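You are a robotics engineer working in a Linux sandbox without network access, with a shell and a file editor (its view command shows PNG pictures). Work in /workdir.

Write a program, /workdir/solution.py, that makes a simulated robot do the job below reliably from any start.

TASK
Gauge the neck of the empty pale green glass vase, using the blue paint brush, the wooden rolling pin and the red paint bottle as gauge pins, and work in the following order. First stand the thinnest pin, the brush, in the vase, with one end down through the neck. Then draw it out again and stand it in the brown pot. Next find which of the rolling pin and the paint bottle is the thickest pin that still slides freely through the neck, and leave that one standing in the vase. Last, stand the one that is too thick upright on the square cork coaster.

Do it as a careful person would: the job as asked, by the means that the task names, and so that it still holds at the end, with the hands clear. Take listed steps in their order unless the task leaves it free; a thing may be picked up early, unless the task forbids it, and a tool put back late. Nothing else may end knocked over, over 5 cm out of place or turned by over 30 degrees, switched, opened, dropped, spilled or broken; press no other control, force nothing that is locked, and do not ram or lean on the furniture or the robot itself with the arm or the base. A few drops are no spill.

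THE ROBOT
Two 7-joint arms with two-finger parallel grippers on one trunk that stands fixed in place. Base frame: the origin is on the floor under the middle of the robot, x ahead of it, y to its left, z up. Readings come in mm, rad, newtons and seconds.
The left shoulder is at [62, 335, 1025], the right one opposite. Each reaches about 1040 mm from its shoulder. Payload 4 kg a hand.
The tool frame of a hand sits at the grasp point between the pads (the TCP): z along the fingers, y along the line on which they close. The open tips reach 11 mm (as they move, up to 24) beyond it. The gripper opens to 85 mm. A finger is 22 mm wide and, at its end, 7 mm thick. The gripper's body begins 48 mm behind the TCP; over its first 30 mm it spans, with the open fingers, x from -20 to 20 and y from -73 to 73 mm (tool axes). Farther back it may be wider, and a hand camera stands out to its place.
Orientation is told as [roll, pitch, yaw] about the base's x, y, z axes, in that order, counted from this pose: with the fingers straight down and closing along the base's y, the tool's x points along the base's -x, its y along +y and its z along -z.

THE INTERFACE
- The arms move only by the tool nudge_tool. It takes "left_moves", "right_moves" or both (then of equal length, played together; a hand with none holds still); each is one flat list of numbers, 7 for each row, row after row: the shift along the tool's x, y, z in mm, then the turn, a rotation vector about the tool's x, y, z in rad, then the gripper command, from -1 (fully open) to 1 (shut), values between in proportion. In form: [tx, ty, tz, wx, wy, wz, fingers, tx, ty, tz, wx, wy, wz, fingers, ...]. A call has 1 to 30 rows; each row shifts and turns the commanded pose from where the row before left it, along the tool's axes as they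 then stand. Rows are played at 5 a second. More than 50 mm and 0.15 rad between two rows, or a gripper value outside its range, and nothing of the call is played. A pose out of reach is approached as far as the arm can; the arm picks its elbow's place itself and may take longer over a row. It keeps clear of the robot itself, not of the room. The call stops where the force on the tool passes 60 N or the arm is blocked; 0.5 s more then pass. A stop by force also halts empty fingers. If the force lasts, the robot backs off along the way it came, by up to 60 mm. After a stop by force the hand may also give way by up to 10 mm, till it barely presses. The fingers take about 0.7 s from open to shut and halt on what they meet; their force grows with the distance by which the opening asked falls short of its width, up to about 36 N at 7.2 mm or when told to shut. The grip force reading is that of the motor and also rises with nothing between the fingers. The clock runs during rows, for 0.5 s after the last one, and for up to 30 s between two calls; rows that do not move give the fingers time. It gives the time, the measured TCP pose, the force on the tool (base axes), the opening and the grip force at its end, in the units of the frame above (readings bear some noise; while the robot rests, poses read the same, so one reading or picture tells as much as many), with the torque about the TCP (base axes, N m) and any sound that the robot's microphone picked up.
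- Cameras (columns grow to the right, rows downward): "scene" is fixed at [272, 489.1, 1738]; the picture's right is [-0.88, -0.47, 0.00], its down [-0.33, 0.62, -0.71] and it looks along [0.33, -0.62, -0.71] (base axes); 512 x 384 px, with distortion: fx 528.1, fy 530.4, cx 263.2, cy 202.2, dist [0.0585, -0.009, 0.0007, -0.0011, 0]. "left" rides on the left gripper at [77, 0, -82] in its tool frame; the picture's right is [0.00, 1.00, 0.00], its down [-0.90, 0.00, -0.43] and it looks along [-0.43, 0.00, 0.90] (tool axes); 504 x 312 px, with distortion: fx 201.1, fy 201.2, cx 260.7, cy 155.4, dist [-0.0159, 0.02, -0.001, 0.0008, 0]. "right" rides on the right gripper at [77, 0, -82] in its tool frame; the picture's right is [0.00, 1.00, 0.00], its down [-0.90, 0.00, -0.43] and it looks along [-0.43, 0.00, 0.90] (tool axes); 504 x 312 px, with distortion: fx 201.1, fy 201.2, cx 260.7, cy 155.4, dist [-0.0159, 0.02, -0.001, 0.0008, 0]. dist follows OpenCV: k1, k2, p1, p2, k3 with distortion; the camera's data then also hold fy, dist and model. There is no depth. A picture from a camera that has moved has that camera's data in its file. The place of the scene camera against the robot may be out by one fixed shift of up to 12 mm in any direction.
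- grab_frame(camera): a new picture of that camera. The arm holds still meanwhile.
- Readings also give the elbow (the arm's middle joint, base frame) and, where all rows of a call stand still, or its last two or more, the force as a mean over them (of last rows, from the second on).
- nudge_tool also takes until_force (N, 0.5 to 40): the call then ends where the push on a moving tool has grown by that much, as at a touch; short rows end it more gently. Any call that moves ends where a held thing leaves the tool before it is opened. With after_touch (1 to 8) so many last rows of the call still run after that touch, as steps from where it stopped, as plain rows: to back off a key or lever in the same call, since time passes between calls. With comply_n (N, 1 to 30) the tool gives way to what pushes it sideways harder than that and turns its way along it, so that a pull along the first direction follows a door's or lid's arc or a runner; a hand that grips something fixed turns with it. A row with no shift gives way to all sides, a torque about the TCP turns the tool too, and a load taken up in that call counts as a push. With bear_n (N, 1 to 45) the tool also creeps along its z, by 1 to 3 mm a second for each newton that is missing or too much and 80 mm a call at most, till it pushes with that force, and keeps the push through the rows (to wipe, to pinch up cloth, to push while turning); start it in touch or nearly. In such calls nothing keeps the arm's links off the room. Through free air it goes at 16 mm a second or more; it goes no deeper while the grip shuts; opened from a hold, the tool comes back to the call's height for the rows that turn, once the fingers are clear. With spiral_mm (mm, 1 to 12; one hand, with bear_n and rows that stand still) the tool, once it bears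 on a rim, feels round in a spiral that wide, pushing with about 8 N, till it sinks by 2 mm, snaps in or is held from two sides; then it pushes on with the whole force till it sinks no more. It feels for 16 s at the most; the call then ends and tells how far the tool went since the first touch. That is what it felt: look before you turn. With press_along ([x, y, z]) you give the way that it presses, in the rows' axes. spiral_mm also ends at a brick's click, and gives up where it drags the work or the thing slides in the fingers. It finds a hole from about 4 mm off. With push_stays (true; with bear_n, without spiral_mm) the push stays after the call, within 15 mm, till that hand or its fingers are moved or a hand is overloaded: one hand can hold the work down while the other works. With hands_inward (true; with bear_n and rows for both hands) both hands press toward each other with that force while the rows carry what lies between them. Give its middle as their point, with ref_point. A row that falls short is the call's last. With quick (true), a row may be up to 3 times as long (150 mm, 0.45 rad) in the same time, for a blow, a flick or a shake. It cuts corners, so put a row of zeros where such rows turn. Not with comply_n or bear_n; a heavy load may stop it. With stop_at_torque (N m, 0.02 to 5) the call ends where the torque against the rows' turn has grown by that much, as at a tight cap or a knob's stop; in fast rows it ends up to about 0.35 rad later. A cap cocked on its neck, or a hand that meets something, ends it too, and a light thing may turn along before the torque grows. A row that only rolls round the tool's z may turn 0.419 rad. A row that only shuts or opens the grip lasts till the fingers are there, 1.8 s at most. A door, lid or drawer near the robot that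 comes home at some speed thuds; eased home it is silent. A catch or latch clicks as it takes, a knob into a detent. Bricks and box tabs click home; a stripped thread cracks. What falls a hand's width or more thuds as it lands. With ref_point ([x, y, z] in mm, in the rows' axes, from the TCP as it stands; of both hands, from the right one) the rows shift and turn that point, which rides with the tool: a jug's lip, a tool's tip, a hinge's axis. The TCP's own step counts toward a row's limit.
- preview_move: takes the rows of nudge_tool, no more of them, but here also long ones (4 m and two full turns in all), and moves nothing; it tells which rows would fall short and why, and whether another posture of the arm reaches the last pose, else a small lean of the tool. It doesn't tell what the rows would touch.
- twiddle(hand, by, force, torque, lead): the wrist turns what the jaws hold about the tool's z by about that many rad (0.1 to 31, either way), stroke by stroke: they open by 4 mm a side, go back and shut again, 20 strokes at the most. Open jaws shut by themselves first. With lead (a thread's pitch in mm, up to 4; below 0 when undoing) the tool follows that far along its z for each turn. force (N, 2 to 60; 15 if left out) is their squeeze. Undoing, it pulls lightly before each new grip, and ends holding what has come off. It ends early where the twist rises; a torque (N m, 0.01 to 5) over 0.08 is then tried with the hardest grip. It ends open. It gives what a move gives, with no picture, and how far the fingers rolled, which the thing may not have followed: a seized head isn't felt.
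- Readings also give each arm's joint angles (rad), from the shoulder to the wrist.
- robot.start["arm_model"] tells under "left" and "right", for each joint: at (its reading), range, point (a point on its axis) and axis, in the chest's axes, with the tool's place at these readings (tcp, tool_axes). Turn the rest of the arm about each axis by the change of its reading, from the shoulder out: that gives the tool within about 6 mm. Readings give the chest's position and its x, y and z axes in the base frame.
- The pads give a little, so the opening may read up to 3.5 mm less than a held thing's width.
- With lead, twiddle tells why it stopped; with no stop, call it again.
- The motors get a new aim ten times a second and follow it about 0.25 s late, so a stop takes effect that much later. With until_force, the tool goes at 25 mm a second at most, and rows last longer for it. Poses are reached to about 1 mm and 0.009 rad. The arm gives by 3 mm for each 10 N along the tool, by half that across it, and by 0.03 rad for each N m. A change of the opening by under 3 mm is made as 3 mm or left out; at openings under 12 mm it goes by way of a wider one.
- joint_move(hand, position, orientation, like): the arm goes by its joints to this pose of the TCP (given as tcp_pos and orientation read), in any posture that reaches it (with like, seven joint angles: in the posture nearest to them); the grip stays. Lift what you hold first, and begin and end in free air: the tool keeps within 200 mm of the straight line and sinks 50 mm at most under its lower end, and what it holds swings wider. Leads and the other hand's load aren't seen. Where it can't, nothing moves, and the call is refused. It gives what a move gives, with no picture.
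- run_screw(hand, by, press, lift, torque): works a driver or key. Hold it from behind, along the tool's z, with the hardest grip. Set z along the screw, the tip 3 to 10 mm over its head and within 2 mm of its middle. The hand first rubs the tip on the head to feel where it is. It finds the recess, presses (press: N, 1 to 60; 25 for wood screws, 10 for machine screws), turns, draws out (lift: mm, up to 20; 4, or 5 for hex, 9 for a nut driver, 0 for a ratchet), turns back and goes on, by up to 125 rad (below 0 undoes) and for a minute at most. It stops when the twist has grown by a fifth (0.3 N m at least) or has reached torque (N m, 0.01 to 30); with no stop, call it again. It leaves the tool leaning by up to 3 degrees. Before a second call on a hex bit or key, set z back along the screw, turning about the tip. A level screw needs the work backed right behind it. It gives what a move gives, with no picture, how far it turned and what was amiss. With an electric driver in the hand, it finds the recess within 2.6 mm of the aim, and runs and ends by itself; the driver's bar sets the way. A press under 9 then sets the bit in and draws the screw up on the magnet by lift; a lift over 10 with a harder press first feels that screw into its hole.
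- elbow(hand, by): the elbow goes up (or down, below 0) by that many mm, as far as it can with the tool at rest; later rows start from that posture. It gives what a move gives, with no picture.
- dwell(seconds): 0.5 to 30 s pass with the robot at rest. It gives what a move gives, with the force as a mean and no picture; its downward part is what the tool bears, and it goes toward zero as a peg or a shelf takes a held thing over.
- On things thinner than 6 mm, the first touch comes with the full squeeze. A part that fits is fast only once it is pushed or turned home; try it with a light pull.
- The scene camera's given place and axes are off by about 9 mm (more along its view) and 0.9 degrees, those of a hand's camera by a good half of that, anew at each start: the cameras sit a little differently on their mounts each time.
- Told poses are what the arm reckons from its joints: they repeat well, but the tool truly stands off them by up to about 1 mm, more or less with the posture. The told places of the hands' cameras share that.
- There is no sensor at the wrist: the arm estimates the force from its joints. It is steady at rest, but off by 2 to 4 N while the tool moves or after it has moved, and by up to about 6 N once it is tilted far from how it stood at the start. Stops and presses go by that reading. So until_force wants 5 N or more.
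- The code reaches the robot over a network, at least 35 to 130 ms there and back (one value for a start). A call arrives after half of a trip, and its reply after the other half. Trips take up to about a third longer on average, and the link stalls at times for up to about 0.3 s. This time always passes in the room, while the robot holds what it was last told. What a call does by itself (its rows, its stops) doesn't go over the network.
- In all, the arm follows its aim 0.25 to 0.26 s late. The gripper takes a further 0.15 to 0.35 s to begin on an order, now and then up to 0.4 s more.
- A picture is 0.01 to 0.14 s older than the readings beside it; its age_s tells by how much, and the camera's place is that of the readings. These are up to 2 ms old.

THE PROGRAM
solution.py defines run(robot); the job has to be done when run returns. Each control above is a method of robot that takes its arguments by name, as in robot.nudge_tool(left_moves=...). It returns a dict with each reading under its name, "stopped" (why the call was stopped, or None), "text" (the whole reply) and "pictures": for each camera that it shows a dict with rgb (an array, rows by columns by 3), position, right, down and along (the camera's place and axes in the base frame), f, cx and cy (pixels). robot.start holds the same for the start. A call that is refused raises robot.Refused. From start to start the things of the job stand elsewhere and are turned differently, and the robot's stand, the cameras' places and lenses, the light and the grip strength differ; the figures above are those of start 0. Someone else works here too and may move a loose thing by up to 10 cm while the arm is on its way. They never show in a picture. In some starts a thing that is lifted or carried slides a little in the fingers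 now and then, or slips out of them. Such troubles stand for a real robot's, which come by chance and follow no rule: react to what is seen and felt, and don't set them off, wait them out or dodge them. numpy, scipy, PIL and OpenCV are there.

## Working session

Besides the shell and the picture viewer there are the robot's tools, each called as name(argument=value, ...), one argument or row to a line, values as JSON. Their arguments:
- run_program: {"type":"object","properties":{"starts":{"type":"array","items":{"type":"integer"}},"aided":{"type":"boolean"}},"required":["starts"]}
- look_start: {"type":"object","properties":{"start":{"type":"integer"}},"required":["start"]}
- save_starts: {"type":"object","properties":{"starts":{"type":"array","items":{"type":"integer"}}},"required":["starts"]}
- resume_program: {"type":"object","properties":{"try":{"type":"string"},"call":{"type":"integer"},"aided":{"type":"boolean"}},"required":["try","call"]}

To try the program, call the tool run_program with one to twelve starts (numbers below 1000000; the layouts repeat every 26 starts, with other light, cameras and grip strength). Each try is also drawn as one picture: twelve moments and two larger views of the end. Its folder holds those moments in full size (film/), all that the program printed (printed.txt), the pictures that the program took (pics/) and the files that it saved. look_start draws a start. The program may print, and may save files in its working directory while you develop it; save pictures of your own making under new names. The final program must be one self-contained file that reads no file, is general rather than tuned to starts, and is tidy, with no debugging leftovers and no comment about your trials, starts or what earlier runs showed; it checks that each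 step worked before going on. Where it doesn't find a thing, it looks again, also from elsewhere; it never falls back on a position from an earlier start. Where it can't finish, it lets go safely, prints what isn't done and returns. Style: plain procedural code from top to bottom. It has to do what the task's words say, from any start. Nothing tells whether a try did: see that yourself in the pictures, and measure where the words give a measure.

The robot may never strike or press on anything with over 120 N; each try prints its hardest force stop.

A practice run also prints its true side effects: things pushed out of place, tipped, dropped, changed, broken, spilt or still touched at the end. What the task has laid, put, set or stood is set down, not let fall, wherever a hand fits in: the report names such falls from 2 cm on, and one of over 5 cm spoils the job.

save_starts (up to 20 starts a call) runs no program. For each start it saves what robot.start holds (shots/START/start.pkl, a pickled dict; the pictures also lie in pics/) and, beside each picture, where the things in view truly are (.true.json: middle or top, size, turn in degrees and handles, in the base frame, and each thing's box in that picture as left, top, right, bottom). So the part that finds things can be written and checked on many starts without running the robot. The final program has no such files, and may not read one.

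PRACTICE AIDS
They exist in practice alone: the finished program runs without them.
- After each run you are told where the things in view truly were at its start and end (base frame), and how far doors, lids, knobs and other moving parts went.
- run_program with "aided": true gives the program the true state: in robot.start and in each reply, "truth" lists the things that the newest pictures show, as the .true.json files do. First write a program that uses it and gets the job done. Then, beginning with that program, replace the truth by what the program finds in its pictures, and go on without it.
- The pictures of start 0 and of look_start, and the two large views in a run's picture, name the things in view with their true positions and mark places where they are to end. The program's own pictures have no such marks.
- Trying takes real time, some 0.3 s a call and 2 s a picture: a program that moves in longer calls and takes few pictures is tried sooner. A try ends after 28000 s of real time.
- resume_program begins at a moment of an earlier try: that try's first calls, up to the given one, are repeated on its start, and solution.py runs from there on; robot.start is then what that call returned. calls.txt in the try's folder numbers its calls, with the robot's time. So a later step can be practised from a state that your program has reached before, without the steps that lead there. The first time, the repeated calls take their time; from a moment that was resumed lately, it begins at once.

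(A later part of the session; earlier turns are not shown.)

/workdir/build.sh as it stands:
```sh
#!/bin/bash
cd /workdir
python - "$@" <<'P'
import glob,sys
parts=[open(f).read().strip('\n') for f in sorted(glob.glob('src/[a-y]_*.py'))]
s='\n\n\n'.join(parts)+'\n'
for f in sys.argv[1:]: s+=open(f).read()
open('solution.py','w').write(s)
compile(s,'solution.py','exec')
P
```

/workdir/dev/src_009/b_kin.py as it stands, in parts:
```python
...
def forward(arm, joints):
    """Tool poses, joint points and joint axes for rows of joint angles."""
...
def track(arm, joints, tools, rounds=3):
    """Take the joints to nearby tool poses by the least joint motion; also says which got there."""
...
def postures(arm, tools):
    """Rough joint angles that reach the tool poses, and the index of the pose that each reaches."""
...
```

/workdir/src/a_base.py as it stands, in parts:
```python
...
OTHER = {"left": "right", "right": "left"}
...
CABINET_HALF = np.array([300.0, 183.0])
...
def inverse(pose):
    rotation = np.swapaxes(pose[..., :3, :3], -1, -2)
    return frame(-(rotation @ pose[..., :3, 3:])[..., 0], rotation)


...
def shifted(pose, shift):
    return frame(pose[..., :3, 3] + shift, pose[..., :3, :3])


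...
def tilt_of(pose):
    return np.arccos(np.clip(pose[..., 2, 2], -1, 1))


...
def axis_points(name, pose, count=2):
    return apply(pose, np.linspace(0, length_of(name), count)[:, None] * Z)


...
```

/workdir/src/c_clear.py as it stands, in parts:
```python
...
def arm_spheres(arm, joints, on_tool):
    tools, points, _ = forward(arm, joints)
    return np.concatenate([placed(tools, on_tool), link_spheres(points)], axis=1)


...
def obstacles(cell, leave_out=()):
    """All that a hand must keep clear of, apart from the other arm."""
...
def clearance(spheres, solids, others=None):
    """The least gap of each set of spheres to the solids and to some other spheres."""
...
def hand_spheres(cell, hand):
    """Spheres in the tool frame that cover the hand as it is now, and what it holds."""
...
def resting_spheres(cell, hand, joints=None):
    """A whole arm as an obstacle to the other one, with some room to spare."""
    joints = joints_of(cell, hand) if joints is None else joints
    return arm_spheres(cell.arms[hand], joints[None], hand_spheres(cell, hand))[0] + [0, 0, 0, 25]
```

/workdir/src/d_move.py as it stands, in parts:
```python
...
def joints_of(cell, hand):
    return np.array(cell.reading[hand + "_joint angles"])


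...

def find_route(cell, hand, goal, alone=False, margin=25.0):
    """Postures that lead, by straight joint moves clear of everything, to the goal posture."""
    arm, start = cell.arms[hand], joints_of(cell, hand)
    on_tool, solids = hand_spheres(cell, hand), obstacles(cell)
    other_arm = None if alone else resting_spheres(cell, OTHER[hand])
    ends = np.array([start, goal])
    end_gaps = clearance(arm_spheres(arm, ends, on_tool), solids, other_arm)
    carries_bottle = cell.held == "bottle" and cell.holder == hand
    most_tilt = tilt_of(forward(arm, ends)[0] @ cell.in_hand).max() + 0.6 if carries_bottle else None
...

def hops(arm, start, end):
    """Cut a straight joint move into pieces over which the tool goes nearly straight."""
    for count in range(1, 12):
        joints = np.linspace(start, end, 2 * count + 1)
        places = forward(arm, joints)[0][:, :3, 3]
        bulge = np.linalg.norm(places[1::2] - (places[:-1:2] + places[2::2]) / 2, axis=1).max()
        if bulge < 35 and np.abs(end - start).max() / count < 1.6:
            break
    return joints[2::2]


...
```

```bash
cd /workdir; python - <<'E'
D='src/d_move.py'
s=open(D).read()
i=s.index('def find_route');j=s.index('def hops')
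s=s[:i]+'''def waypoints(cell, arm, start, goal):
    """Random postures about a straight joint move: some with the hand only shifted, some changed all over."""
    line = start + (goal - start) * cell.dice.uniform(-0.15, 1.15, (500, 1)).clip(0, 1)
    shifts = cell.dice.uniform((-60, -60, -40), (60, 60, 180), (150, 3))
    line[:150] = track(arm, line[:150], shifted(forward(arm, line[:150])[0], shifts))[0]
    spread = cell.dice.uniform(0.05, 0.6, (350, 1)) * [1, 1, 0.6, 1, 1.3, 1.3, 1]
    line[150:] += spread * cell.dice.normal(size=(350, 7))
    line = np.clip(line, arm.limits[:, 0] + 0.12, arm.limits[:, 1] - 0.12)
    return line[line[:, 3] > 0.3]


def exposure(cell, joints):
    """How much higher, or farther out over the top's edge, the held pin is than in the first two postures."""
    poses = inverse(cell.cabinet) @ forward(cell.arms[cell.holder], joints)[0] @ cell.in_hand
    middles = axis_points(cell.held, poses, 3)[:, 1]
    risks = np.column_stack([middles[:, 2], 1.5 * (np.abs(middles[:, :2]) - CABINET_HALF).max(axis=1).clip(-70)])
    return np.maximum(risks - risks[:2].max(axis=0), 0).sum(axis=1)


def find_route(cell, hand, goal, alone=False, margin=25.0):
    """Postures that lead, by straight joint moves clear of everything, to the goal posture."""
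    arm, start = cell.arms[hand], joints_of(cell, hand)
    on_tool, solids = hand_spheres(cell, hand), obstacles(cell)
    other_arm = None if alone else resting_spheres(cell, OTHER[hand])
    ends = np.array([start, goal])
    end_gaps = clearance(arm_spheres(arm, ends, on_tool), solids, other_arm)
    load = cell.held if cell.holder == hand else None

    def free(joints):
        wanted = np.minimum((end_gaps - 2 + 30 * cdist(joints, ends)).min(axis=1), margin)
        good = clearance(arm_spheres(arm, joints, on_tool), solids, other_arm) >= wanted
        if load == "bottle":
            tilts = tilt_of(forward(arm, np.vstack([ends, joints]))[0] @ cell.in_hand)
            good &= tilts[2:] < tilts[:2].max() + 0.6
        return good

    def free_between(a, b):
        return free(np.linspace(a, b, int(np.linalg.norm(b - a) / 0.025) + 3)).all()

    if free_between(start, goal):
        return ends
    nodes = waypoints(cell, arm, start, goal)
    nodes = np.vstack([ends, nodes[free(nodes)][:260]])
    weighted = nodes * [2, 2, 1.5, 1.5, 1, 1, 0.6]
    costs, checked = cdist(weighted, weighted) + 0.25, set()
    if load:
        costs += exposure(cell, nodes) / 50
    for _ in range(600):
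        total, previous = dijkstra(costs, indices=1, return_predecessors=True)
        if not np.isfinite(total[0]):
            break
        chain = [0]
        while chain[-1] != 1:
            chain.append(previous[chain[-1]])
        for a, b in itertools.pairwise(chain):
            if (a, b) not in checked and not free_between(nodes[a], nodes[b]):
                costs[a, b] = costs[b, a] = 0
                break
            checked.add((a, b))
        else:
            return nodes[chain]
    return None


'''+s[j:]
open(D,'w').write(s)
E
export OMP_NUM_THREADS=1 OPENBLAS_NUM_THREADS=1; (python dev/kinsim.py $(seq 0 2 24) > /tmp/k0 2>&1 &  python dev/kinsim.py $(seq 1 2 23) > /tmp/k1 2>&1; wait); sort -n /tmp/k0 /tmp/k1 | cut -c1-330
```

```text
0  OK 18s bru>vas up0 in92(92) len325 | bru>pot up0 in31(31) len245 | bot>vas up0 in32(32) len502 | bot>top up0 in80(80) len456 | rol>vas up6 in92(92) len443 | bot>coa up0 in52(52) len143
1  OK 8s bru>vas up0 in78(78) len343 | bru>pot up0 in78(78) len207 | bot>vas up0 in78(78) len513 | bot>top up0 in78(78) len513 | rol>vas up1 in78(78) len454 | bot>coa up0 in80(80) len156
2  OK 8s bru>vas up0 in65(84) len315 | bru>pot up0 in47(47) len244 | bot>vas up0 in84(84) len406 | bot>top up0 in84(84) len398 | rol>vas up3 in27(27) len369 | bot>coa up0 in110(110) len127
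3  OK 8s bru>vas up0 in17(17) len535 | bru>pot up0 in52(52) len232 | bot>vas up0 in48(63) len466 | bot>top up0 in37(63) len442 | rol>vas up0 in63(63) len439 | bot>coa up0 in74(74) len196
4  OK 12s bru>vas up0 in144(145) len340 | bru>pot up0 in102(102) len156 | bot>vas up19 in60(60) len436 | bot>top up0 in60(60) len451 | rol>vas up5 in26(26) len358 | bot>coa up2 in60(60) len175
5  OK 8s bru>vas up5 in151(151) len380 | bru>pot up2 in63(63) len195 | bot>vas up0 in112(112) len291 | bot>top up0 in112(112) len302 | rol>vas up2 in118(157) len409 | bot>coa up0 in43(43) len242
6  OK 15s bru>vas up3 in37(37) len432 | bru>pot up1 in37(37) len281 | bot>vas up0 in37(37) len422 | bot>top up0 in37(37) len445 | rol>vas up222 in-10(37) len937 | bot>coa up0 in45(45) len110
7  OK 7s bru>vas up0 in64(64) len439 | bru>pot up0 in64(64) len198 | bot>vas up0 in64(64) len409 | bot>top up0 in64(64) len416 | rol>vas up10 in64(64) len391 | bot>coa up0 in71(71) len164
8  OK 11s bru>vas up0 in8(68) len403 | bru>pot up0 in68(68) len203 | bot>vas up0 in61(68) len505 | bot>top up0 in68(68) len488 | rol>vas up0 in68(68) len518 | bot>coa up0 in55(55) len156
9  OK 10s bru>vas up1 in90(90) len356 | bru>pot up0 in49(49) len223 | bot>vas up1 in58(58) len374 | bot>top up0 in70(70) len405 | rol>vas up0 in115(115) len351 | bot>coa up2 in59(59) len239
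10  OK 22s bru>vas up0 in69(69) len401 | bru>pot up0 in49(49) len283 | bot>vas up0 in69(69) len428 | bot>top up0 in69(69) len427 | rol>vas up3 in69(69) len369 | bot>coa up0 in44(44) len247
11  OK 11s bru>vas up0 in76(90) len407 | bru>pot up0 in41(41) len255 | bot>vas up0 in85(90) len445 | bot>top up0 in87(90) len448 | rol>vas up0 in90(90) len396 | bot>coa up0 in49(49) len117
12  OK 9s bru>vas up0 in42(42) len449 | bru>pot up0 in42(42) len225 | bot>vas up0 in42(42) len476 | bot>top up0 in42(42) len462 | rol>vas up0 in42(42) len479 | bot>coa up0 in95(95) len141
13  OK 8s bru>vas up5 in89(111) len376 | bru>pot up0 in33(33) len189 | bot>vas up0 in53(53) len366 | bot>top up0 in71(71) len331 | rol>vas up0 in111(111) len359 | bot>coa up6 in68(68) len161
14  OK 10s bru>vas up0 in50(53) len431 | bru>pot up0 in78(78) len216 | bot>vas up0 in76(83) len326 | bot>top up0 in79(83) len328 | rol>vas up4 in107(116) len323 | bot>coa up0 in49(49) len155
15  OK 27s bru>vas up10 in67(85) len410 | bru>pot up0 in47(47) len204 | bot>vas up0 in53(53) len491 | bot>top up0 in80(80) len462 | rol>vas up0 in85(85) len425 | bot>coa up0 in80(80) len166
16  OK 14s bru>vas up3 in58(76) len352 | bru>pot up0 in76(76) len182 | bot>vas up0 in76(76) len532 | bot>top up0 in76(76) len486 | rol>vas up0 in76(76) len572 | bot>coa up0 in68(68) len223
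17  OK 9s bru>vas up0 in34(34) len407 | bru>pot up0 in34(34) len287 | bot>vas up21 in34(34) len514 | bot>top up0 in34(34) len541 | rol>vas up0 in34(34) len414 | bot>coa up0 in37(37) len137
18  OK 10s bru>vas up3 in71(85) len374 | bru>pot up0 in85(85) len147 | bot>vas up0 in77(77) len422 | bot>top up0 in70(70) len411 | rol>vas up0 in85(85) len452 | bot>coa up0 in70(70) len196
19  OK 38s bru>vas up3 in33(39) len475 | bru>pot up0 in39(39) len271 | bot>vas up2 in39(39) len410 | bot>top up0 in39(39) len399 | rol>vas up0 in39(39) len370 | bot>coa up0 in39(39) len124
20  OK 23s bru>vas up0 in59(59) len403 | bru>pot up0 in59(59) len179 | bot>vas up0 in59(59) len352 | bot>top up0 in59(59) len345 | rol>vas up0 in59(59) len507 | bot>coa up0 in111(111) len119
21  OK 20s bru>vas up0 in90(90) len347 | bru>pot up0 in87(87) len192 | bot>vas up0 in45(45) len519 | bot>top up0 in80(80) len479 | rol>vas up0 in87(90) len510 | bot>coa up0 in72(73) len124
22  OK 11s bru>vas up1 in88(88) len369 | bru>pot up1 in63(63) len237 | bot>vas up0 in59(59) len482 | bot>top up0 in70(70) len476 | rol>vas up0 in92(92) len417 | bot>coa up0 in70(70) len213
23  OK 18s bru>vas up3 in57(72) len353 | bru>pot up0 in72(72) len157 | bot>vas up16 in40(40) len590 | bot>top up0 in70(70) len523 | rol>vas up7 in72(72) len393 | bot>coa up0 in54(54) len243
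24  OK 9s bru>vas up0 in66(83) len347 | bru>pot up4 in83(83) len154 | bot>vas up6 in45(45) len549 | bot>top up0 in45(45) len551 | rol>vas up7 in77(83) len536 | bot>coa up0 in45(45) len456
```

```bash
cd /workdir; ./build.sh dev/tail.py
```

```text
(no output)
```

run_program(
  starts=[0,1,2,3,4,5,6,7,8,9,10,11],
  aided=true,
)

```text
start 0: the program ran to its end; ended at 443 s after 316 calls; force stops 0; side effects: none; picture: runs/012_start0/film.png
truly, at the start (base frame, mm): paint brush middle [686.0, -14.0, 934.0], turned -143.0 degrees; daisy vase top [510.0, 98.0, 935.0], turned -116.0 degrees; pinch pot top [525.0, -130.0, 935.0], turned 143.0 degrees; rolling pin middle [764.0, -127.0, 947.0], turned -124.0 degrees; paint bottle middle [805.0, -281.0, 1016.0], turned -137.0 degrees; cork coaster middle [919.0, -138.0, 932.0], turned 57.0 degrees; daisy vase middle [510.0, 98.0, 998.0], turned -116.0 degrees; glazed pot middle [525.0, -130.0, 965.0], turned 143.0 degrees
truly, at the end (base frame, mm): paint brush middle [570.0, -130.0, 1029.0], turned -2.0 degrees; daisy vase top [510.0, 98.0, 935.0], turned -116.0 degrees; pinch pot top [525.0, -130.0, 935.0], turned 143.0 degrees; rolling pin middle [509.0, 98.0, 1075.0], turned 12.0 degrees; paint bottle middle [918.0, -137.0, 1020.0], turned -93.0 degrees; cork coaster middle [919.0, -138.0, 932.0], turned 57.0 degrees; daisy vase middle [510.0, 98.0, 998.0], turned -116.0 degrees; glazed pot middle [525.0, -130.0, 965.0], turned 143.0 degrees
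Done: find the things.
Done: stand the brush in the vase.
Done: draw the brush out and stand it in the pot.
The bottle is too thick: the neck stops it 14 mm down.
Done: try the bottle in the neck.
Done: put the bottle aside.
Done: slide the rolling pin through the neck and leave it in the vase.
Done: stand the bottle on the coaster.
Done: check the result with the hands clear.

start 1: the program ran to its end; ended at 612 s after 489 calls; force stops 0; side effects: none; picture: runs/012_start1/film.png
truly, at the start (base frame, mm): paint brush middle [610.0, -58.0, 934.0], turned -124.0 degrees; daisy vase top [571.0, 179.0, 935.0], turned -12.0 degrees; pinch pot top [474.0, 40.0, 935.0], turned 178.0 degrees; rolling pin middle [648.0, -113.0, 947.0], turned -139.0 degrees; paint bottle middle [740.0, -276.0, 1016.0], turned 169.0 degrees; cork coaster middle [828.0, -148.0, 932.0], turned -170.0 degrees; daisy vase middle [571.0, 179.0, 998.0], turned -12.0 degrees; glazed pot middle [474.0, 40.0, 965.0], turned 178.0 degrees; bunch of daisies middle [694.0, 424.0, 948.0], turned -45.0 degrees
truly, at the end (base frame, mm): paint brush middle [427.0, 40.0, 1027.0], turned 179.0 degrees; daisy vase top [571.0, 179.0, 935.0], turned -11.0 degrees; pinch pot top [474.0, 40.0, 935.0], turned 178.0 degrees; rolling pin middle [571.0, 181.0, 1075.0], turned -87.0 degrees; paint bottle middle [833.0, -147.0, 1020.0], turned -149.0 degrees; cork coaster middle [828.0, -148.0, 932.0], turned -170.0 degrees; glazed pot middle [474.0, 40.0, 965.0], turned 178.0 degrees; daisy vase middle [571.0, 179.0, 998.0], turned -11.0 degrees
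Done: find the things.
Done: stand the brush in the vase.
Done: draw the brush out and stand it in the pot.
The bottle is too thick: the neck stops it 16 mm down.
Done: try the bottle in the neck.
Done: put the bottle aside.
Mishap: the rolling pin slipped out of the fingers.
Done: slide the rolling pin through the neck and leave it in the vase.
Mishap: the pot has moved.
Mishap: the bottle does not stand at the coaster.
Mishap: the rolling pin has moved.
Mishap: the brush has moved.
Mishap: the bottle does not stand at the coaster.
Mishap: the bottle does not stand at the coaster.
Mishap: the pot has moved.
Done: stand the bottle on the coaster.
Done: check the result with the hands clear.

start 2: the program ran to its end; ended at 427 s after 302 calls; force stops 0; side effects: none; picture: runs/012_start2/film.png
truly, at the start (base frame, mm): paint brush middle [650.0, 9.0, 934.0], turned -148.0 degrees; daisy vase top [639.0, 166.0, 935.0], turned -55.0 degrees; pinch pot top [476.0, 12.0, 935.0], turned -177.0 degrees; rolling pin middle [862.0, 38.0, 947.0], turned 144.0 degrees; paint bottle middle [764.0, -187.0, 1016.0], turned 177.0 degrees; cork coaster middle [718.0, -68.0, 932.0], turned 34.0 degrees; glazed pot middle [476.0, 12.0, 965.0], turned -177.0 degrees; daisy vase middle [639.0, 166.0, 998.0], turned -55.0 degrees
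truly, at the end (base frame, mm): paint brush middle [456.0, 52.0, 1029.0], turned 117.0 degrees; daisy vase top [638.0, 166.0, 935.0], turned -55.0 degrees; pinch pot top [476.0, 12.0, 935.0], turned -177.0 degrees; rolling pin middle [639.0, 166.0, 1075.0], turned 59.0 degrees; paint bottle middle [719.0, -68.0, 1020.0], turned -164.0 degrees; cork coaster middle [718.0, -68.0, 932.0], turned 34.0 degrees; glazed pot middle [476.0, 12.0, 965.0], turned -177.0 degrees; daisy vase middle [638.0, 166.0, 998.0], turned -55.0 degrees
Done: find the things.
Done: stand the brush in the vase.
Done: draw the brush out and stand it in the pot.
The bottle is too thick: the neck stops it 12 mm down.
Done: try the bottle in the neck.
Done: put the bottle aside.
Done: slide the rolling pin through the neck and leave it in the vase.
Done: stand the bottle on the coaster.
Done: check the result with the hands clear.

start 3: the program ran to its end; ended at 426 s after 331 calls; force stops 0; side effects: none; picture: runs/012_start3/film.png
truly, at the start (base frame, mm): paint brush middle [678.0, -162.0, 933.0], turned -47.0 degrees; daisy vase top [663.0, 258.0, 935.0], turned -162.0 degrees; pinch pot top [487.0, 131.0, 935.0], turned 131.0 degrees; rolling pin middle [760.0, 73.0, 947.0], turned 82.0 degrees; paint bottle middle [951.0, -46.0, 1016.0], turned -131.0 degrees; cork coaster middle [799.0, -169.0, 932.0], turned -23.0 degrees; glazed pot middle [487.0, 131.0, 965.0], turned 131.0 degrees; daisy vase middle [663.0, 258.0, 998.0], turned -162.0 degrees
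truly, at the end (base frame, mm): paint brush middle [463.0, 170.0, 1030.0], turned -59.0 degrees; daisy vase top [663.0, 258.0, 935.0], turned -162.0 degrees; pinch pot top [487.0, 131.0, 935.0], turned 131.0 degrees; rolling pin middle [663.0, 257.0, 1075.0], turned -123.0 degrees; paint bottle middle [800.0, -171.0, 1020.0], turned -155.0 degrees; cork coaster middle [799.0, -169.0, 932.0], turned -23.0 degrees; glazed pot middle [487.0, 131.0, 965.0], turned 131.0 degrees; daisy vase middle [663.0, 258.0, 998.0], turned -162.0 degrees
Done: find the things.
Mishap: the brush slipped out of the fingers.
Done: stand the brush in the vase.
Done: draw the brush out and stand it in the pot.
The bottle is too thick: the neck stops it 13 mm down.
Done: try the bottle in the neck.
Done: put the bottle aside.
Done: slide the rolling pin through the neck and leave it in the vase.
Done: stand the bottle on the coaster.
Done: check the result with the hands clear.

start 4: the program ran to its end; ended at 474 s after 331 calls; force stops 0; side effects: none; picture: runs/012_start4/film.png
truly, at the start (base frame, mm): paint brush middle [664.0, -20.0, 934.0], turned -130.0 degrees; daisy vase top [636.0, 98.0, 935.0], turned -18.0 degrees; pinch pot top [540.0, 26.0, 935.0], turned 64.0 degrees; rolling pin middle [815.0, 84.0, 947.0], turned 126.0 degrees; paint bottle middle [792.0, -255.0, 1016.0], turned -162.0 degrees; cork coaster middle [832.0, -86.0, 932.0], turned -20.0 degrees; glazed pot middle [540.0, 26.0, 965.0], turned 64.0 degrees; daisy vase middle [636.0, 98.0, 998.0], turned -18.0 degrees
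truly, at the end (base frame, mm): paint brush middle [563.0, -13.0, 1029.0], turned -60.0 degrees; daisy vase top [636.0, 98.0, 935.0], turned -18.0 degrees; pinch pot top [540.0, 26.0, 935.0], turned 64.0 degrees; rolling pin middle [636.0, 99.0, 1075.0], turned 76.0 degrees; paint bottle middle [833.0, -85.0, 1020.0], turned -142.0 degrees; cork coaster middle [832.0, -86.0, 932.0], turned -20.0 degrees; glazed pot middle [540.0, 26.0, 965.0], turned 64.0 degrees; daisy vase middle [636.0, 98.0, 998.0], turned -18.0 degrees
Done: find the things.
Done: stand the brush in the vase.
Done: draw the brush out and stand it in the pot.
The bottle is too thick: the neck stops it 14 mm down.
Done: try the bottle in the neck.
Done: put the bottle aside.
Done: slide the rolling pin through the neck and leave it in the vase.
Mishap: the rolling pin has moved.
Done: stand the bottle on the coaster.
Done: check the result with the hands clear.

start 5: the program ran to its end; ended at 410 s after 305 calls; force stops 0; side effects: none; picture: runs/012_start5/film.png
truly, at the start (base frame, mm): paint brush middle [608.0, 28.0, 934.0], turned 45.0 degrees; daisy vase top [575.0, 124.0, 935.0], turned -126.0 degrees; pinch pot top [412.0, 112.0, 935.0], turned 124.0 degrees; rolling pin middle [688.0, 29.0, 947.0], turned -131.0 degrees; paint bottle middle [695.0, -114.0, 1016.0], turned -150.0 degrees; cork coaster middle [931.0, -68.0, 932.0], turned -121.0 degrees; glazed pot middle [412.0, 112.0, 965.0], turned 124.0 degrees; daisy vase middle [575.0, 124.0, 998.0], turned -126.0 degrees; bunch of daisies middle [694.0, 495.0, 948.0], turned -45.0 degrees
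truly, at the end (base frame, mm): paint brush middle [433.0, 72.0, 1030.0], turned 120.0 degrees; daisy vase top [575.0, 124.0, 935.0], turned -126.0 degrees; pinch pot top [412.0, 112.0, 935.0], turned 124.0 degrees; rolling pin middle [575.0, 125.0, 1075.0], turned -72.0 degrees; paint bottle middle [931.0, -68.0, 1020.0], turned -151.0 degrees; cork coaster middle [931.0, -68.0, 932.0], turned -121.0 degrees; glazed pot middle [412.0, 112.0, 965.0], turned 124.0 degrees; daisy vase middle [575.0, 124.0, 998.0], turned -126.0 degrees
Done: find the things.
Done: stand the brush in the vase.
Done: draw the brush out and stand it in the pot.
The bottle is too thick: the neck stops it 14 mm down.
Done: try the bottle in the neck.
Done: put the bottle aside.
Done: slide the rolling pin through the neck and leave it in the vase.
Done: stand the bottle on the coaster.
Done: check the result with the hands clear.

start 6: the program ran to its end; ended at 464 s after 354 calls; force stops 0; side effects: none; picture: runs/012_start6/film.png
truly, at the start (base frame, mm): paint brush middle [652.0, 24.0, 934.0], turned 12.0 degrees; daisy vase top [674.0, 284.0, 935.0], turned -150.0 degrees; pinch pot top [529.0, 69.0, 935.0], turned 44.0 degrees; rolling pin middle [778.0, 0.0, 947.0], turned 45.0 degrees; paint bottle middle [790.0, -94.0, 1016.0], turned 15.0 degrees; cork coaster middle [880.0, -187.0, 932.0], turned 141.0 degrees; glazed pot middle [529.0, 69.0, 965.0], turned 44.0 degrees; daisy vase middle [674.0, 284.0, 998.0], turned -150.0 degrees
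truly, at the end (base frame, mm): paint brush middle [505.0, 107.0, 1030.0], turned -58.0 degrees; daisy vase top [674.0, 284.0, 935.0], turned -150.0 degrees; pinch pot top [529.0, 69.0, 935.0], turned 43.0 degrees; rolling pin middle [674.0, 283.0, 1075.0], turned -68.0 degrees; paint bottle middle [881.0, -189.0, 1020.0], turned 1.0 degrees; cork coaster middle [880.0, -187.0, 932.0], turned 141.0 degrees; glazed pot middle [529.0, 69.0, 965.0], turned 43.0 degrees; daisy vase middle [674.0, 284.0, 998.0], turned -150.0 degrees
Done: find the things.
Done: stand the brush in the vase.
Done: draw the brush out and stand it in the pot.
The bottle is too thick: the neck stops it 15 mm down.
Done: try the bottle in the neck.
Done: put the bottle aside.
Mishap: the rolling pin slipped out of the fingers.
Done: slide the rolling pin through the neck and leave it in the vase.
Done: stand the bottle on the coaster.
Done: check the result with the hands clear.

start 7: the program ran to its end; ended at 343 s after 260 calls; force stops 0; side effects: none; picture: runs/012_start7/film.png
truly, at the start (base frame, mm): paint brush middle [644.0, -102.0, 934.0], turned 61.0 degrees; daisy vase top [729.0, 120.0, 935.0], turned -51.0 degrees; pinch pot top [581.0, 77.0, 935.0], turned 100.0 degrees; rolling pin middle [778.0, -70.0, 947.0], turned 45.0 degrees; paint bottle middle [790.0, -266.0, 1016.0], turned -24.0 degrees; cork coaster middle [861.0, -119.0, 932.0], turned -65.0 degrees; glazed pot middle [581.0, 77.0, 965.0], turned 100.0 degrees; daisy vase middle [729.0, 120.0, 998.0], turned -51.0 degrees
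truly, at the end (base frame, mm): paint brush middle [714.0, -37.0, 933.0], turned 60.0 degrees; daisy vase top [729.0, 120.0, 935.0], turned -51.0 degrees; pinch pot top [581.0, 77.0, 935.0], turned 100.0 degrees; rolling pin middle [778.0, -70.0, 947.0], turned 45.0 degrees; paint bottle middle [790.0, -266.0, 1016.0], turned -24.0 degrees; cork coaster middle [861.0, -119.0, 932.0], turned -65.0 degrees; glazed pot middle [581.0, 77.0, 965.0], turned 100.0 degrees; daisy vase middle [729.0, 120.0, 998.0], turned -51.0 degrees; bunch of daisies middle [765.0, 424.0, 948.0], turned -45.0 degrees
Done: find the things.
Mishap: the brush has moved.
Mishap: the fingers did not close on the brush.
Mishap: the fingers did not close on the brush.
Mishap: the fingers did not close on the brush.
Mishap: the fingers did not close on the brush.
Mishap: the fingers did not close on the brush.
Mishap: the fingers did not close on the brush.
Mishap: the fingers did not close on the brush.
Not done: stand the brush in the vase; draw the brush out and stand it in the pot; try the bottle in the neck; put the bottle aside; slide the rolling pin through the neck and leave it in the vase; stand the bottle on the coaster; check the result with the hands clear.

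start 8: the program ran to its end; ended at 427 s after 317 calls; force stops 0; side effects: none; picture: runs/012_start8/film.png
truly, at the start (base frame, mm): paint brush middle [652.0, 113.0, 934.0], turned 137.0 degrees; daisy vase top [649.0, 265.0, 935.0], turned 56.0 degrees; pinch pot top [554.0, 106.0, 935.0], turned 7.0 degrees; rolling pin middle [812.0, 13.0, 947.0], turned -124.0 degrees; paint bottle middle [801.0, -168.0, 1016.0], turned -109.0 degrees; cork coaster middle [944.0, -109.0, 932.0], turned 102.0 degrees; glazed pot middle [554.0, 106.0, 965.0], turned 7.0 degrees; daisy vase middle [649.0, 265.0, 998.0], turned 56.0 degrees
truly, at the end (base frame, mm): paint brush middle [577.0, 67.0, 1031.0], turned 120.0 degrees; daisy vase top [649.0, 265.0, 935.0], turned 56.0 degrees; pinch pot top [554.0, 106.0, 935.0], turned 7.0 degrees; rolling pin middle [649.0, 264.0, 1075.0], turned 104.0 degrees; paint bottle middle [943.0, -110.0, 1020.0], turned -96.0 degrees; cork coaster middle [944.0, -109.0, 932.0], turned 102.0 degrees; glazed pot middle [554.0, 106.0, 965.0], turned 7.0 degrees; daisy vase middle [649.0, 265.0, 998.0], turned 56.0 degrees
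Done: find the things.
Done: stand the brush in the vase.
Done: draw the brush out and stand it in the pot.
The bottle is too thick: the neck stops it 15 mm down.
Done: try the bottle in the neck.
Done: put the bottle aside.
Done: slide the rolling pin through the neck and leave it in the vase.
Done: stand the bottle on the coaster.
Done: check the result with the hands clear.

start 9: the program ran to its end; ended at 441 s after 319 calls; force stops 0; side effects: none; picture: runs/012_start9/film.png
truly, at the start (base frame, mm): paint brush middle [689.0, 52.0, 934.0], turned 67.0 degrees; daisy vase top [573.0, 128.0, 935.0], turned 126.0 degrees; pinch pot top [392.0, 29.0, 935.0], turned -134.0 degrees; rolling pin middle [707.0, -70.0, 947.0], turned 45.0 degrees; paint bottle middle [648.0, -215.0, 1016.0], turned 125.0 degrees; cork coaster middle [847.0, -62.0, 932.0], turned -31.0 degrees; daisy vase middle [573.0, 128.0, 998.0], turned 126.0 degrees; glazed pot middle [392.0, 29.0, 965.0], turned -134.0 degrees; bunch of daisies middle [694.0, 424.0, 948.0], turned -45.0 degrees
truly, at the end (base frame, mm): paint brush middle [370.0, 68.0, 1029.0], turned 122.0 degrees; daisy vase top [573.0, 128.0, 935.0], turned 126.0 degrees; pinch pot top [392.0, 29.0, 935.0], turned -134.0 degrees; rolling pin middle [572.0, 128.0, 1075.0], turned -147.0 degrees; paint bottle middle [848.0, -62.0, 1020.0], turned 164.0 degrees; cork coaster middle [847.0, -62.0, 932.0], turned -31.0 degrees; glazed pot middle [392.0, 29.0, 965.0], turned -134.0 degrees; daisy vase middle [573.0, 128.0, 998.0], turned 126.0 degrees
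Done: find the things.
Done: stand the brush in the vase.
Done: draw the brush out and stand it in the pot.
The bottle is too thick: the neck stops it 12 mm down.
Done: try the bottle in the neck.
Done: put the bottle aside.
Done: slide the rolling pin through the neck and leave it in the vase.
Done: stand the bottle on the coaster.
Done: check the result with the hands clear.

start 10: the program ran to its end; ended at 475 s after 341 calls; force stops 0; side effects: none; picture: runs/012_start10/film.png
truly, at the start (base frame, mm): paint brush middle [524.0, -33.0, 934.0], turned -113.0 degrees; daisy vase top [629.0, 142.0, 935.0], turned 119.0 degrees; pinch pot top [395.0, 26.0, 935.0], turned -127.0 degrees; rolling pin middle [666.0, -94.0, 947.0], turned -151.0 degrees; paint bottle middle [714.0, -246.0, 1016.0], turned 107.0 degrees; cork coaster middle [919.0, -113.0, 932.0], turned -78.0 degrees; glazed pot middle [395.0, 26.0, 965.0], turned -127.0 degrees; daisy vase middle [629.0, 142.0, 998.0], turned 119.0 degrees
truly, at the end (base frame, mm): paint brush middle [372.0, 64.0, 1029.0], turned 122.0 degrees; pinch pot top [396.0, 25.0, 935.0], turned -127.0 degrees; rolling pin middle [627.0, 143.0, 1075.0], turned 8.0 degrees; paint bottle middle [918.0, -111.0, 1020.0], turned 131.0 degrees; cork coaster middle [919.0, -113.0, 932.0], turned -78.0 degrees; glazed pot middle [396.0, 25.0, 965.0], turned -127.0 degrees; daisy vase middle [628.0, 142.0, 998.0], turned 119.0 degrees
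Done: find the things.
Done: stand the brush in the vase.
Done: draw the brush out and stand it in the pot.
Mishap: the bottle slipped out of the fingers.
The bottle is too thick: the neck stops it 12 mm down.
Done: try the bottle in the neck.
Done: put the bottle aside.
Done: slide the rolling pin through the neck and leave it in the vase.
Done: stand the bottle on the coaster.
Done: check the result with the hands clear.

start 11: the program ran to its end; ended at 393 s after 285 calls; force stops 0; side effects: none; picture: runs/012_start11/film.png
truly, at the start (base frame, mm): paint brush middle [735.0, -96.0, 934.0], turned -131.0 degrees; daisy vase top [577.0, 164.0, 935.0], turned -80.0 degrees; rolling pin middle [667.0, -68.0, 947.0], turned 47.0 degrees; paint bottle middle [798.0, -197.0, 1016.0], turned -127.0 degrees; cork coaster middle [907.0, -154.0, 932.0], turned 21.0 degrees; glazed pot middle [439.0, -30.0, 965.0], turned -145.0 degrees; daisy vase middle [577.0, 164.0, 998.0], turned -80.0 degrees
truly, at the end (base frame, mm): paint brush middle [806.0, -105.0, 933.0], turned -130.0 degrees; daisy vase top [577.0, 164.0, 935.0], turned -80.0 degrees; rolling pin middle [667.0, -68.0, 947.0], turned 47.0 degrees; paint bottle middle [798.0, -197.0, 1016.0], turned -127.0 degrees; cork coaster middle [907.0, -154.0, 932.0], turned 21.0 degrees; daisy vase middle [577.0, 164.0, 998.0], turned -80.0 degrees; glazed pot middle [439.0, -30.0, 965.0], turned -145.0 degrees
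Done: find the things.
Mishap: the brush slipped out of the fingers.
Mishap: the brush slipped out of the fingers.
Mishap: the brush has moved.
Mishap: the fingers did not close on the brush.
Mishap: the fingers did not close on the brush.
Mishap: the fingers did not close on the brush.
Mishap: the fingers did not close on the brush.
Mishap: the fingers did not close on the brush.
Not done: stand the brush in the vase; draw the brush out and stand it in the pot; try the bottle in the neck; put the bottle aside; slide the rolling pin through the neck and leave it in the vase; stand the bottle on the coaster; check the result with the hands clear.
```

```bash
cd /workdir; sed -n '/> stand/,$p' runs/012_start7/trace.txt | cut -c1-240 | sed 's/stopped in row.*the force/STOP force/' | head -75
```

```text
> stand ['brush', 'vase'] # 43
LOOK 1 #46 4.2s pot [0,-1,-1] s0.96 d0.3 | vas [0,-1,-1] s0.89 d0.3 | coa [0,-2,-1] s0.99 d0.3 | bot [0,-2,-1] s0.81 d0.4 t0/0 | rol [1,-1,-1] s0.88 d0.5 t90/0 | bru [0,-2,-1] s0.96 d0.5 t90/0
> pick ['brush', 'vase'] # 46
> plan_pick ['brush', 'vase'] # 46
  plan right c2.7 h172 dip-0 up e0 r-6
> watch ['left'] # 46
  #47 t86 joint l n0 ufNone [ 533.6   86.1 1115.4] F [-0.9  3.2  1.1] w 85.0 0.0 q [ 0.   0.2 -0.   1.9 -1.2  0.8  1.7] 
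< watch True
  #48 t88 joint r n0 ufNone [ 567.3 -200.  1164.3] F [-0.3  0.7  1.3] w 85.0 0.1 q [ 0.   0.4  0.   1.1 -0.4  1.5  1. ] 
  #49 t91 joint r n0 ufNone [ 663.4  -49.5 1030.5] F [-2.3 -1.  -1.3] w 85.0 0.0 q [0.5 0.9 0.  0.4 0.1 1.7 0.6] 
  #50 t92 nudge r n1 ufNone [ 663.4  -49.5 1030.2] F [-2.2 -1.1 -1.5] w 28.1 0.1 q [0.5 0.9 0.  0.4 0.1 1.7 0.6] 
  #51 t93 nudge r n2 ufNone [ 663.4  -49.5 1030.1] F [-2.2 -1.2 -1.5] w 28.1 0.0 q [0.5 0.9 0.  0.4 0.1 1.7 0.6] 
LOOK 2 #54 4.2s pot [0,0,-1] s0.68 d0.3 | vas [0,-1,-1] s0.85 d0.3 | coa [0,-2,-1] s0.81 d0.4 | bot [0,-2,-1] s0.73 d0.7 t0/0 | rol [1,-2,-1] s0.63 d0.5 t90/0 | bru [0,-2,-1] s0.97 d0.3 t90/0
  #55 t96 nudge r n8 uf9.0 [666.4 -51.8 998.4] F [-1.8 -1.3 -1.5] w 28.1 0.1 q [0.5 0.9 0.  0.6 0.1 1.6 0.6] 
LOOK 3 #58 3.2s pot [0,0,-1] s0.71 d0.3 | vas [0,-1,-1] s0.82 d0.3 | coa [0,-2,-1] s0.86 d0.4 | bot [0,-2,-1] s0.59 d0.7 t0/0 | rol [0,-1,-1] s0.55 d0.4 t90/0 | bru [0,-2,-1] s0.94 d0.3 t90/0
  #59 t100 nudge r n9 uf9.0 [670.4 -53.5 960.7] F [-1.5  0.  -1.5] w 28.1 0.1 q [0.5 0.9 0.  0.7 0.1 1.5 0.6] 
> feel_down ['right', 16] # 59
  #60 t103 nudge r n21 uf5.0 [670.4 -53.6 955.9] F [-0.3 -1.2  0.5] w 28.1 0.2 q [ 0.5  0.9 -0.   0.7  0.1  1.5  0.6] STOP force on the tool changed by as much as was asked; the commanded pose now lies on the 
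< feel_down True
  #61 t104 nudge r n1 ufNone [670.4 -53.8 957. ] F [-0.4 -0.4 -0.6] w 28.1 0.1 q [ 0.5  0.9 -0.   0.7  0.1  1.5  0.6] 
LOOK 4 #64 2.8s pot [0,0,-1] s0.78 d0.3 | vas [0,-1,-1] s0.84 d0.3 | coa [0,-2,-1] s0.92 d0.4 | bot [0,-2,-1] s0.55 d0.7 t0/0 | rol [0,-1,-1] s0.64 d0.4 t90/0 | bru [1,-2,0] s0.91 d0.5 t90/30
!  pick the brush has moved
!  stand the brush has moved
> back_off ['left'] # 64
> back_off ['right'] # 64
  #65 t108 nudge r n16 uf9.0 [ 663.4  -49.4 1031.9] F [ 0.  -0.1 -0.9] w 28.1 0.1 q [0.5 0.9 0.  0.4 0.1 1.7 0.6] 
  #66 t110 nudge r n1 ufNone [ 663.2  -49.  1032.2] F [ 0.   0.  -0.6] w 85.0 0.2 q [0.5 0.9 0.  0.4 0.1 1.7 0.6] 
  #67 t111 nudge r n2 ufNone [ 663.2  -49.  1032.2] F [ 0.   0.  -0.6] w 85.0 0.0 q [0.5 0.9 0.  0.4 0.1 1.7 0.6] 
> stand ['brush', 'vase'] # 67
LOOK 5 #70 1.9s pot [0,0,-1] s0.63 d0.3 | vas [0,-1,-1] s0.83 d0.3 | coa [0,-2,-1] s0.80 d0.4 | bot [0,-2,-1] s0.71 d0.6 t0/0 | rol [1,-2,-1] s0.67 d0.5 t90/0 | bru [1,-2,0] s0.93 d0.4 t90/30
> pick ['brush', 'vase'] # 70
> plan_pick ['brush', 'vase'] # 70
  plan right c5.0 h172 dip-0 up e1 r6
> watch ['left'] # 70
  #71 t115 joint l n0 ufNone [ 581.6  125.  1127.4] F [-0.8  2.5 -0.8] w 85.0 0.0 q [-0.   0.2 -0.   1.7 -1.   0.9  2.2] 
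< watch True
  #72 t120 joint r n0 ufNone [ 669.5  -66.3 1031.4] F [-1.8 -1.1 -2.1] w 85.0 0.0 q [ 0.5  0.9  0.   0.5  0.1  1.7 -0.9] 
  #73 t126 joint r n0 ufNone [ 675.6  -82.7 1030.3] F [-1.  -0.5 -1.2] w 85.0 0.1 q [ 0.4  0.9  0.   0.5  0.   1.7 -2.5] 
  #74 t127 nudge r n1 ufNone [ 675.6  -82.7 1030.2] F [-1.  -0.5 -1.2] w 27.7 0.0 q [ 0.4  0.9  0.   0.5  0.   1.7 -2.5] 
  #75 t128 nudge r n2 ufNone [ 675.6  -82.6 1030.2] F [-0.9 -0.4 -1.2] w 27.7 0.0 q [ 0.4  0.9  0.   0.5  0.   1.7 -2.5] 
LOOK 6 #78 3.0s pot [0,0,-1] s0.83 d0.2 | vas [0,-1,-1] s0.90 d0.3 | coa [0,-2,-1] s0.94 d0.3 | bot [0,-1,-1] s0.61 d0.5 t0/0 | rol [0,-1,-1] s0.77 d0.3 t90/0 | bru [0,-1,0] s0.96 d0.3 t90/30
  #79 t131 nudge r n8 uf9.0 [677.8 -84.5 998.1] F [-2.8  1.6 -0.9] w 27.7 0.1 q [ 0.4  0.9  0.1  0.6  0.   1.6 -2.5] 
LOOK 7 #82 2.0s pot [0,0,-1] s0.76 d0.2 | vas [0,-1,-1] s0.91 d0.3 | coa [0,-2,-1] s0.90 d0.3 | bot [0,-2,-1] s0.59 d0.4 t0/0 | rol [0,-1,-1] s0.76 d0.2 t90/0 | bru [0,-1,0] s0.98 d0.3 t90/30
  #83 t134 nudge r n9 uf9.0 [680.5 -85.5 961.2] F [-0.9  0.7 -1.9] w 27.7 0.1 q [ 0.4  0.9  0.1  0.7  0.   1.5 -2.5] 
> feel_down ['right', 16] # 83
  #84 t138 nudge r n21 uf5.0 [679.8 -85.8 956. ] F [ 1.3 -1.6 -0.8] w 27.7 0.2 q [ 0.4  0.9  0.   0.7  0.1  1.5 -2.5] STOP force on the tool changed by as much as was asked; the commanded pose now lies on the 
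< feel_down True
  #85 t138 nudge r n1 ufNone [680.3 -85.8 956.9] F [ 1.1 -1.5 -1.4] w 27.7 0.0 q [ 0.4  0.9  0.   0.7  0.1  1.5 -2.5] 
LOOK 8 #88 2.3s pot [0,0,-1] s0.73 d0.3 | vas [0,-1,-1] s0.93 d0.3 | coa [0,-2,-1] s0.86 d0.3 | bot [0,-2,-1] s0.65 d0.8 t0/0 | rol [1,-1,-1] s0.70 d0.2 t90/0 | bru [0,-1,0] s1.00 d0.3 t90/30
  #89 t141 nudge r n1 ufNone [679.5 -84.9 959.7] F [-3.   0.6  3. ] w 0.0 22.9 q [ 0.4  0.9  0.   0.7  0.1  1.5 -2.5] 
  #90 t142 nudge r n2 ufNone [679.5 -84.9 959.7] F [-3.   0.6  3. ] w 0.0 22.1 q [ 0.4  0.9  0.   0.7  0.1  1.5 -2.5] 
!  pick the fingers did not close on the brush
!  stand the fingers did not close on the brush
> back_off ['left'] # 90
> back_off ['right'] # 90
  #91 t144 nudge r n1 ufNone [679.5 -85.  959.7] F [-1.5 -0.6 -1.7] w 26.1 0.1 q [ 0.4  0.9  0.   0.7  0.1  1.5 -2.5] 
  #92 t145 nudge r n2 ufNone [679.5 -85.  959.9] F [-1.6 -0.7 -1.7] w 26.1 0.1 q [ 0.4  0.9  0.   0.7  0.1  1.5 -2.5] 
  #93 t148 nudge r n15 uf9.0 [ 673.1  -81.  1031.8] F [-1.6  0.2 -1.3] w 26.1 0.0 q [ 0.4  0.9  0.   0.5  0.1  1.7 -2.5] 
  #94 t150 nudge r n1 ufNone [ 673.1  -81.  1031.9] F [-1.7  0.2 -1.2] w 84.6 0.1 q [ 0.4  0.9  0.   0.5  0.1  1.7 -2.5] 
  #95 t151 nudge r n2 ufNone [ 673.1  -81.  1031.9] F [-1.6  0.2 -1.2] w 84.6 0.1 q [ 0.4  0.9  0.   0.5  0.1  1.7 -2.5] 
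> stand ['brush', 'vase'] # 95
LOOK 9 #98 2.1s pot [0,0,-1] s0.81 d0.2 | vas [0,-1,-1] s0.85 d0.3 | coa [0,-2,-1] s0.96 d0.3 | bot [0,-1,-1] s0.61 d0.5 t0/0 | rol [0,-1,-1] s0.78 d0.2 t90/0 | bru [0,-1,0] s0.97 d0.3 t90/90
> pick ['brush', 'vase'] # 98
> plan_pick ['brush', 'vase'] # 98
  plan right c5.7 h172 dip-0 up e1 r6
> watch ['left'] # 98
  #99 t153 joint l n0 ufNone [ 585.5  122.1 1128. ] F [-2.3  2.8 -0.4] w 85.0 0.1 q [-0.   0.2 -0.   1.7 -1.   0.9  2.2] 
< watch True
  #100 t155 joint r n0 ufNone [ 679.6  -85.6 1029.9] F [ 0.1  0.  -1.4] w 84.6 0.0 q [ 0.3  1.  -0.4  0.4  0.5  1.7 -2.6] 
  #101 t156 nudge r n1 ufNone [ 679.2  -85.  1030.6] F [-1.3  0.5 -1.2] w 28.5 0.1 q [ 0.3  1.  -0.4  0.4  0.5  1.7 -2.6] 
  #102 t158 nudge r n2 ufNone [ 679.2  -85.1 1030.5] F [-1.2  0.4 -1.2] w 28.5 0.0 q [ 0.3  1.  -0.4  0.4  0.5  1.7 -2.6] 
LOOK 10 #105 2.5s pot [0,0,-1] s0.85 d0.2 | vas [0,-1,-1] s0.89 d0.3 | coa [0,-2,-1] s1.00 d0.3 | bot [0,-1,-1] s0.60 d0.5 t0/0 | rol [0,-1,-1] s0.78 d0.3 t90/0 | bru [0,-1,0] s0.97 d0.3 t90/90
  #106 t161 nudge r n8 uf9.0 [682.  -86.9 997.4] F [-1.  -0.3  0.1] w 28.5 0.1 q [ 0.3  1.  -0.4  0.6  0.5  1.6 -2.6] 
LOOK 11 #109 3.0s pot [0,0,-1] s0.76 d0.2 | vas [0,-1,-1] s0.88 d0.3 | coa [0,-2,-1] s0.90 d0.3 | bot [0,-2,-1] s0.61 d0.4 t0/0 | rol [0,-1,-1] s0.77 d0.3 t90/0 | bru [0,-1,0] s0.98 d0.3 t90/90
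  #110 t164 nudge r n9 uf9.0 [684.5 -88.5 961.5] F [-0.4 -0.5 -2.1] w 28.5 0.3 q [ 0.3  1.  -0.5  0.6  0.5  1.5 -2.7] 
```

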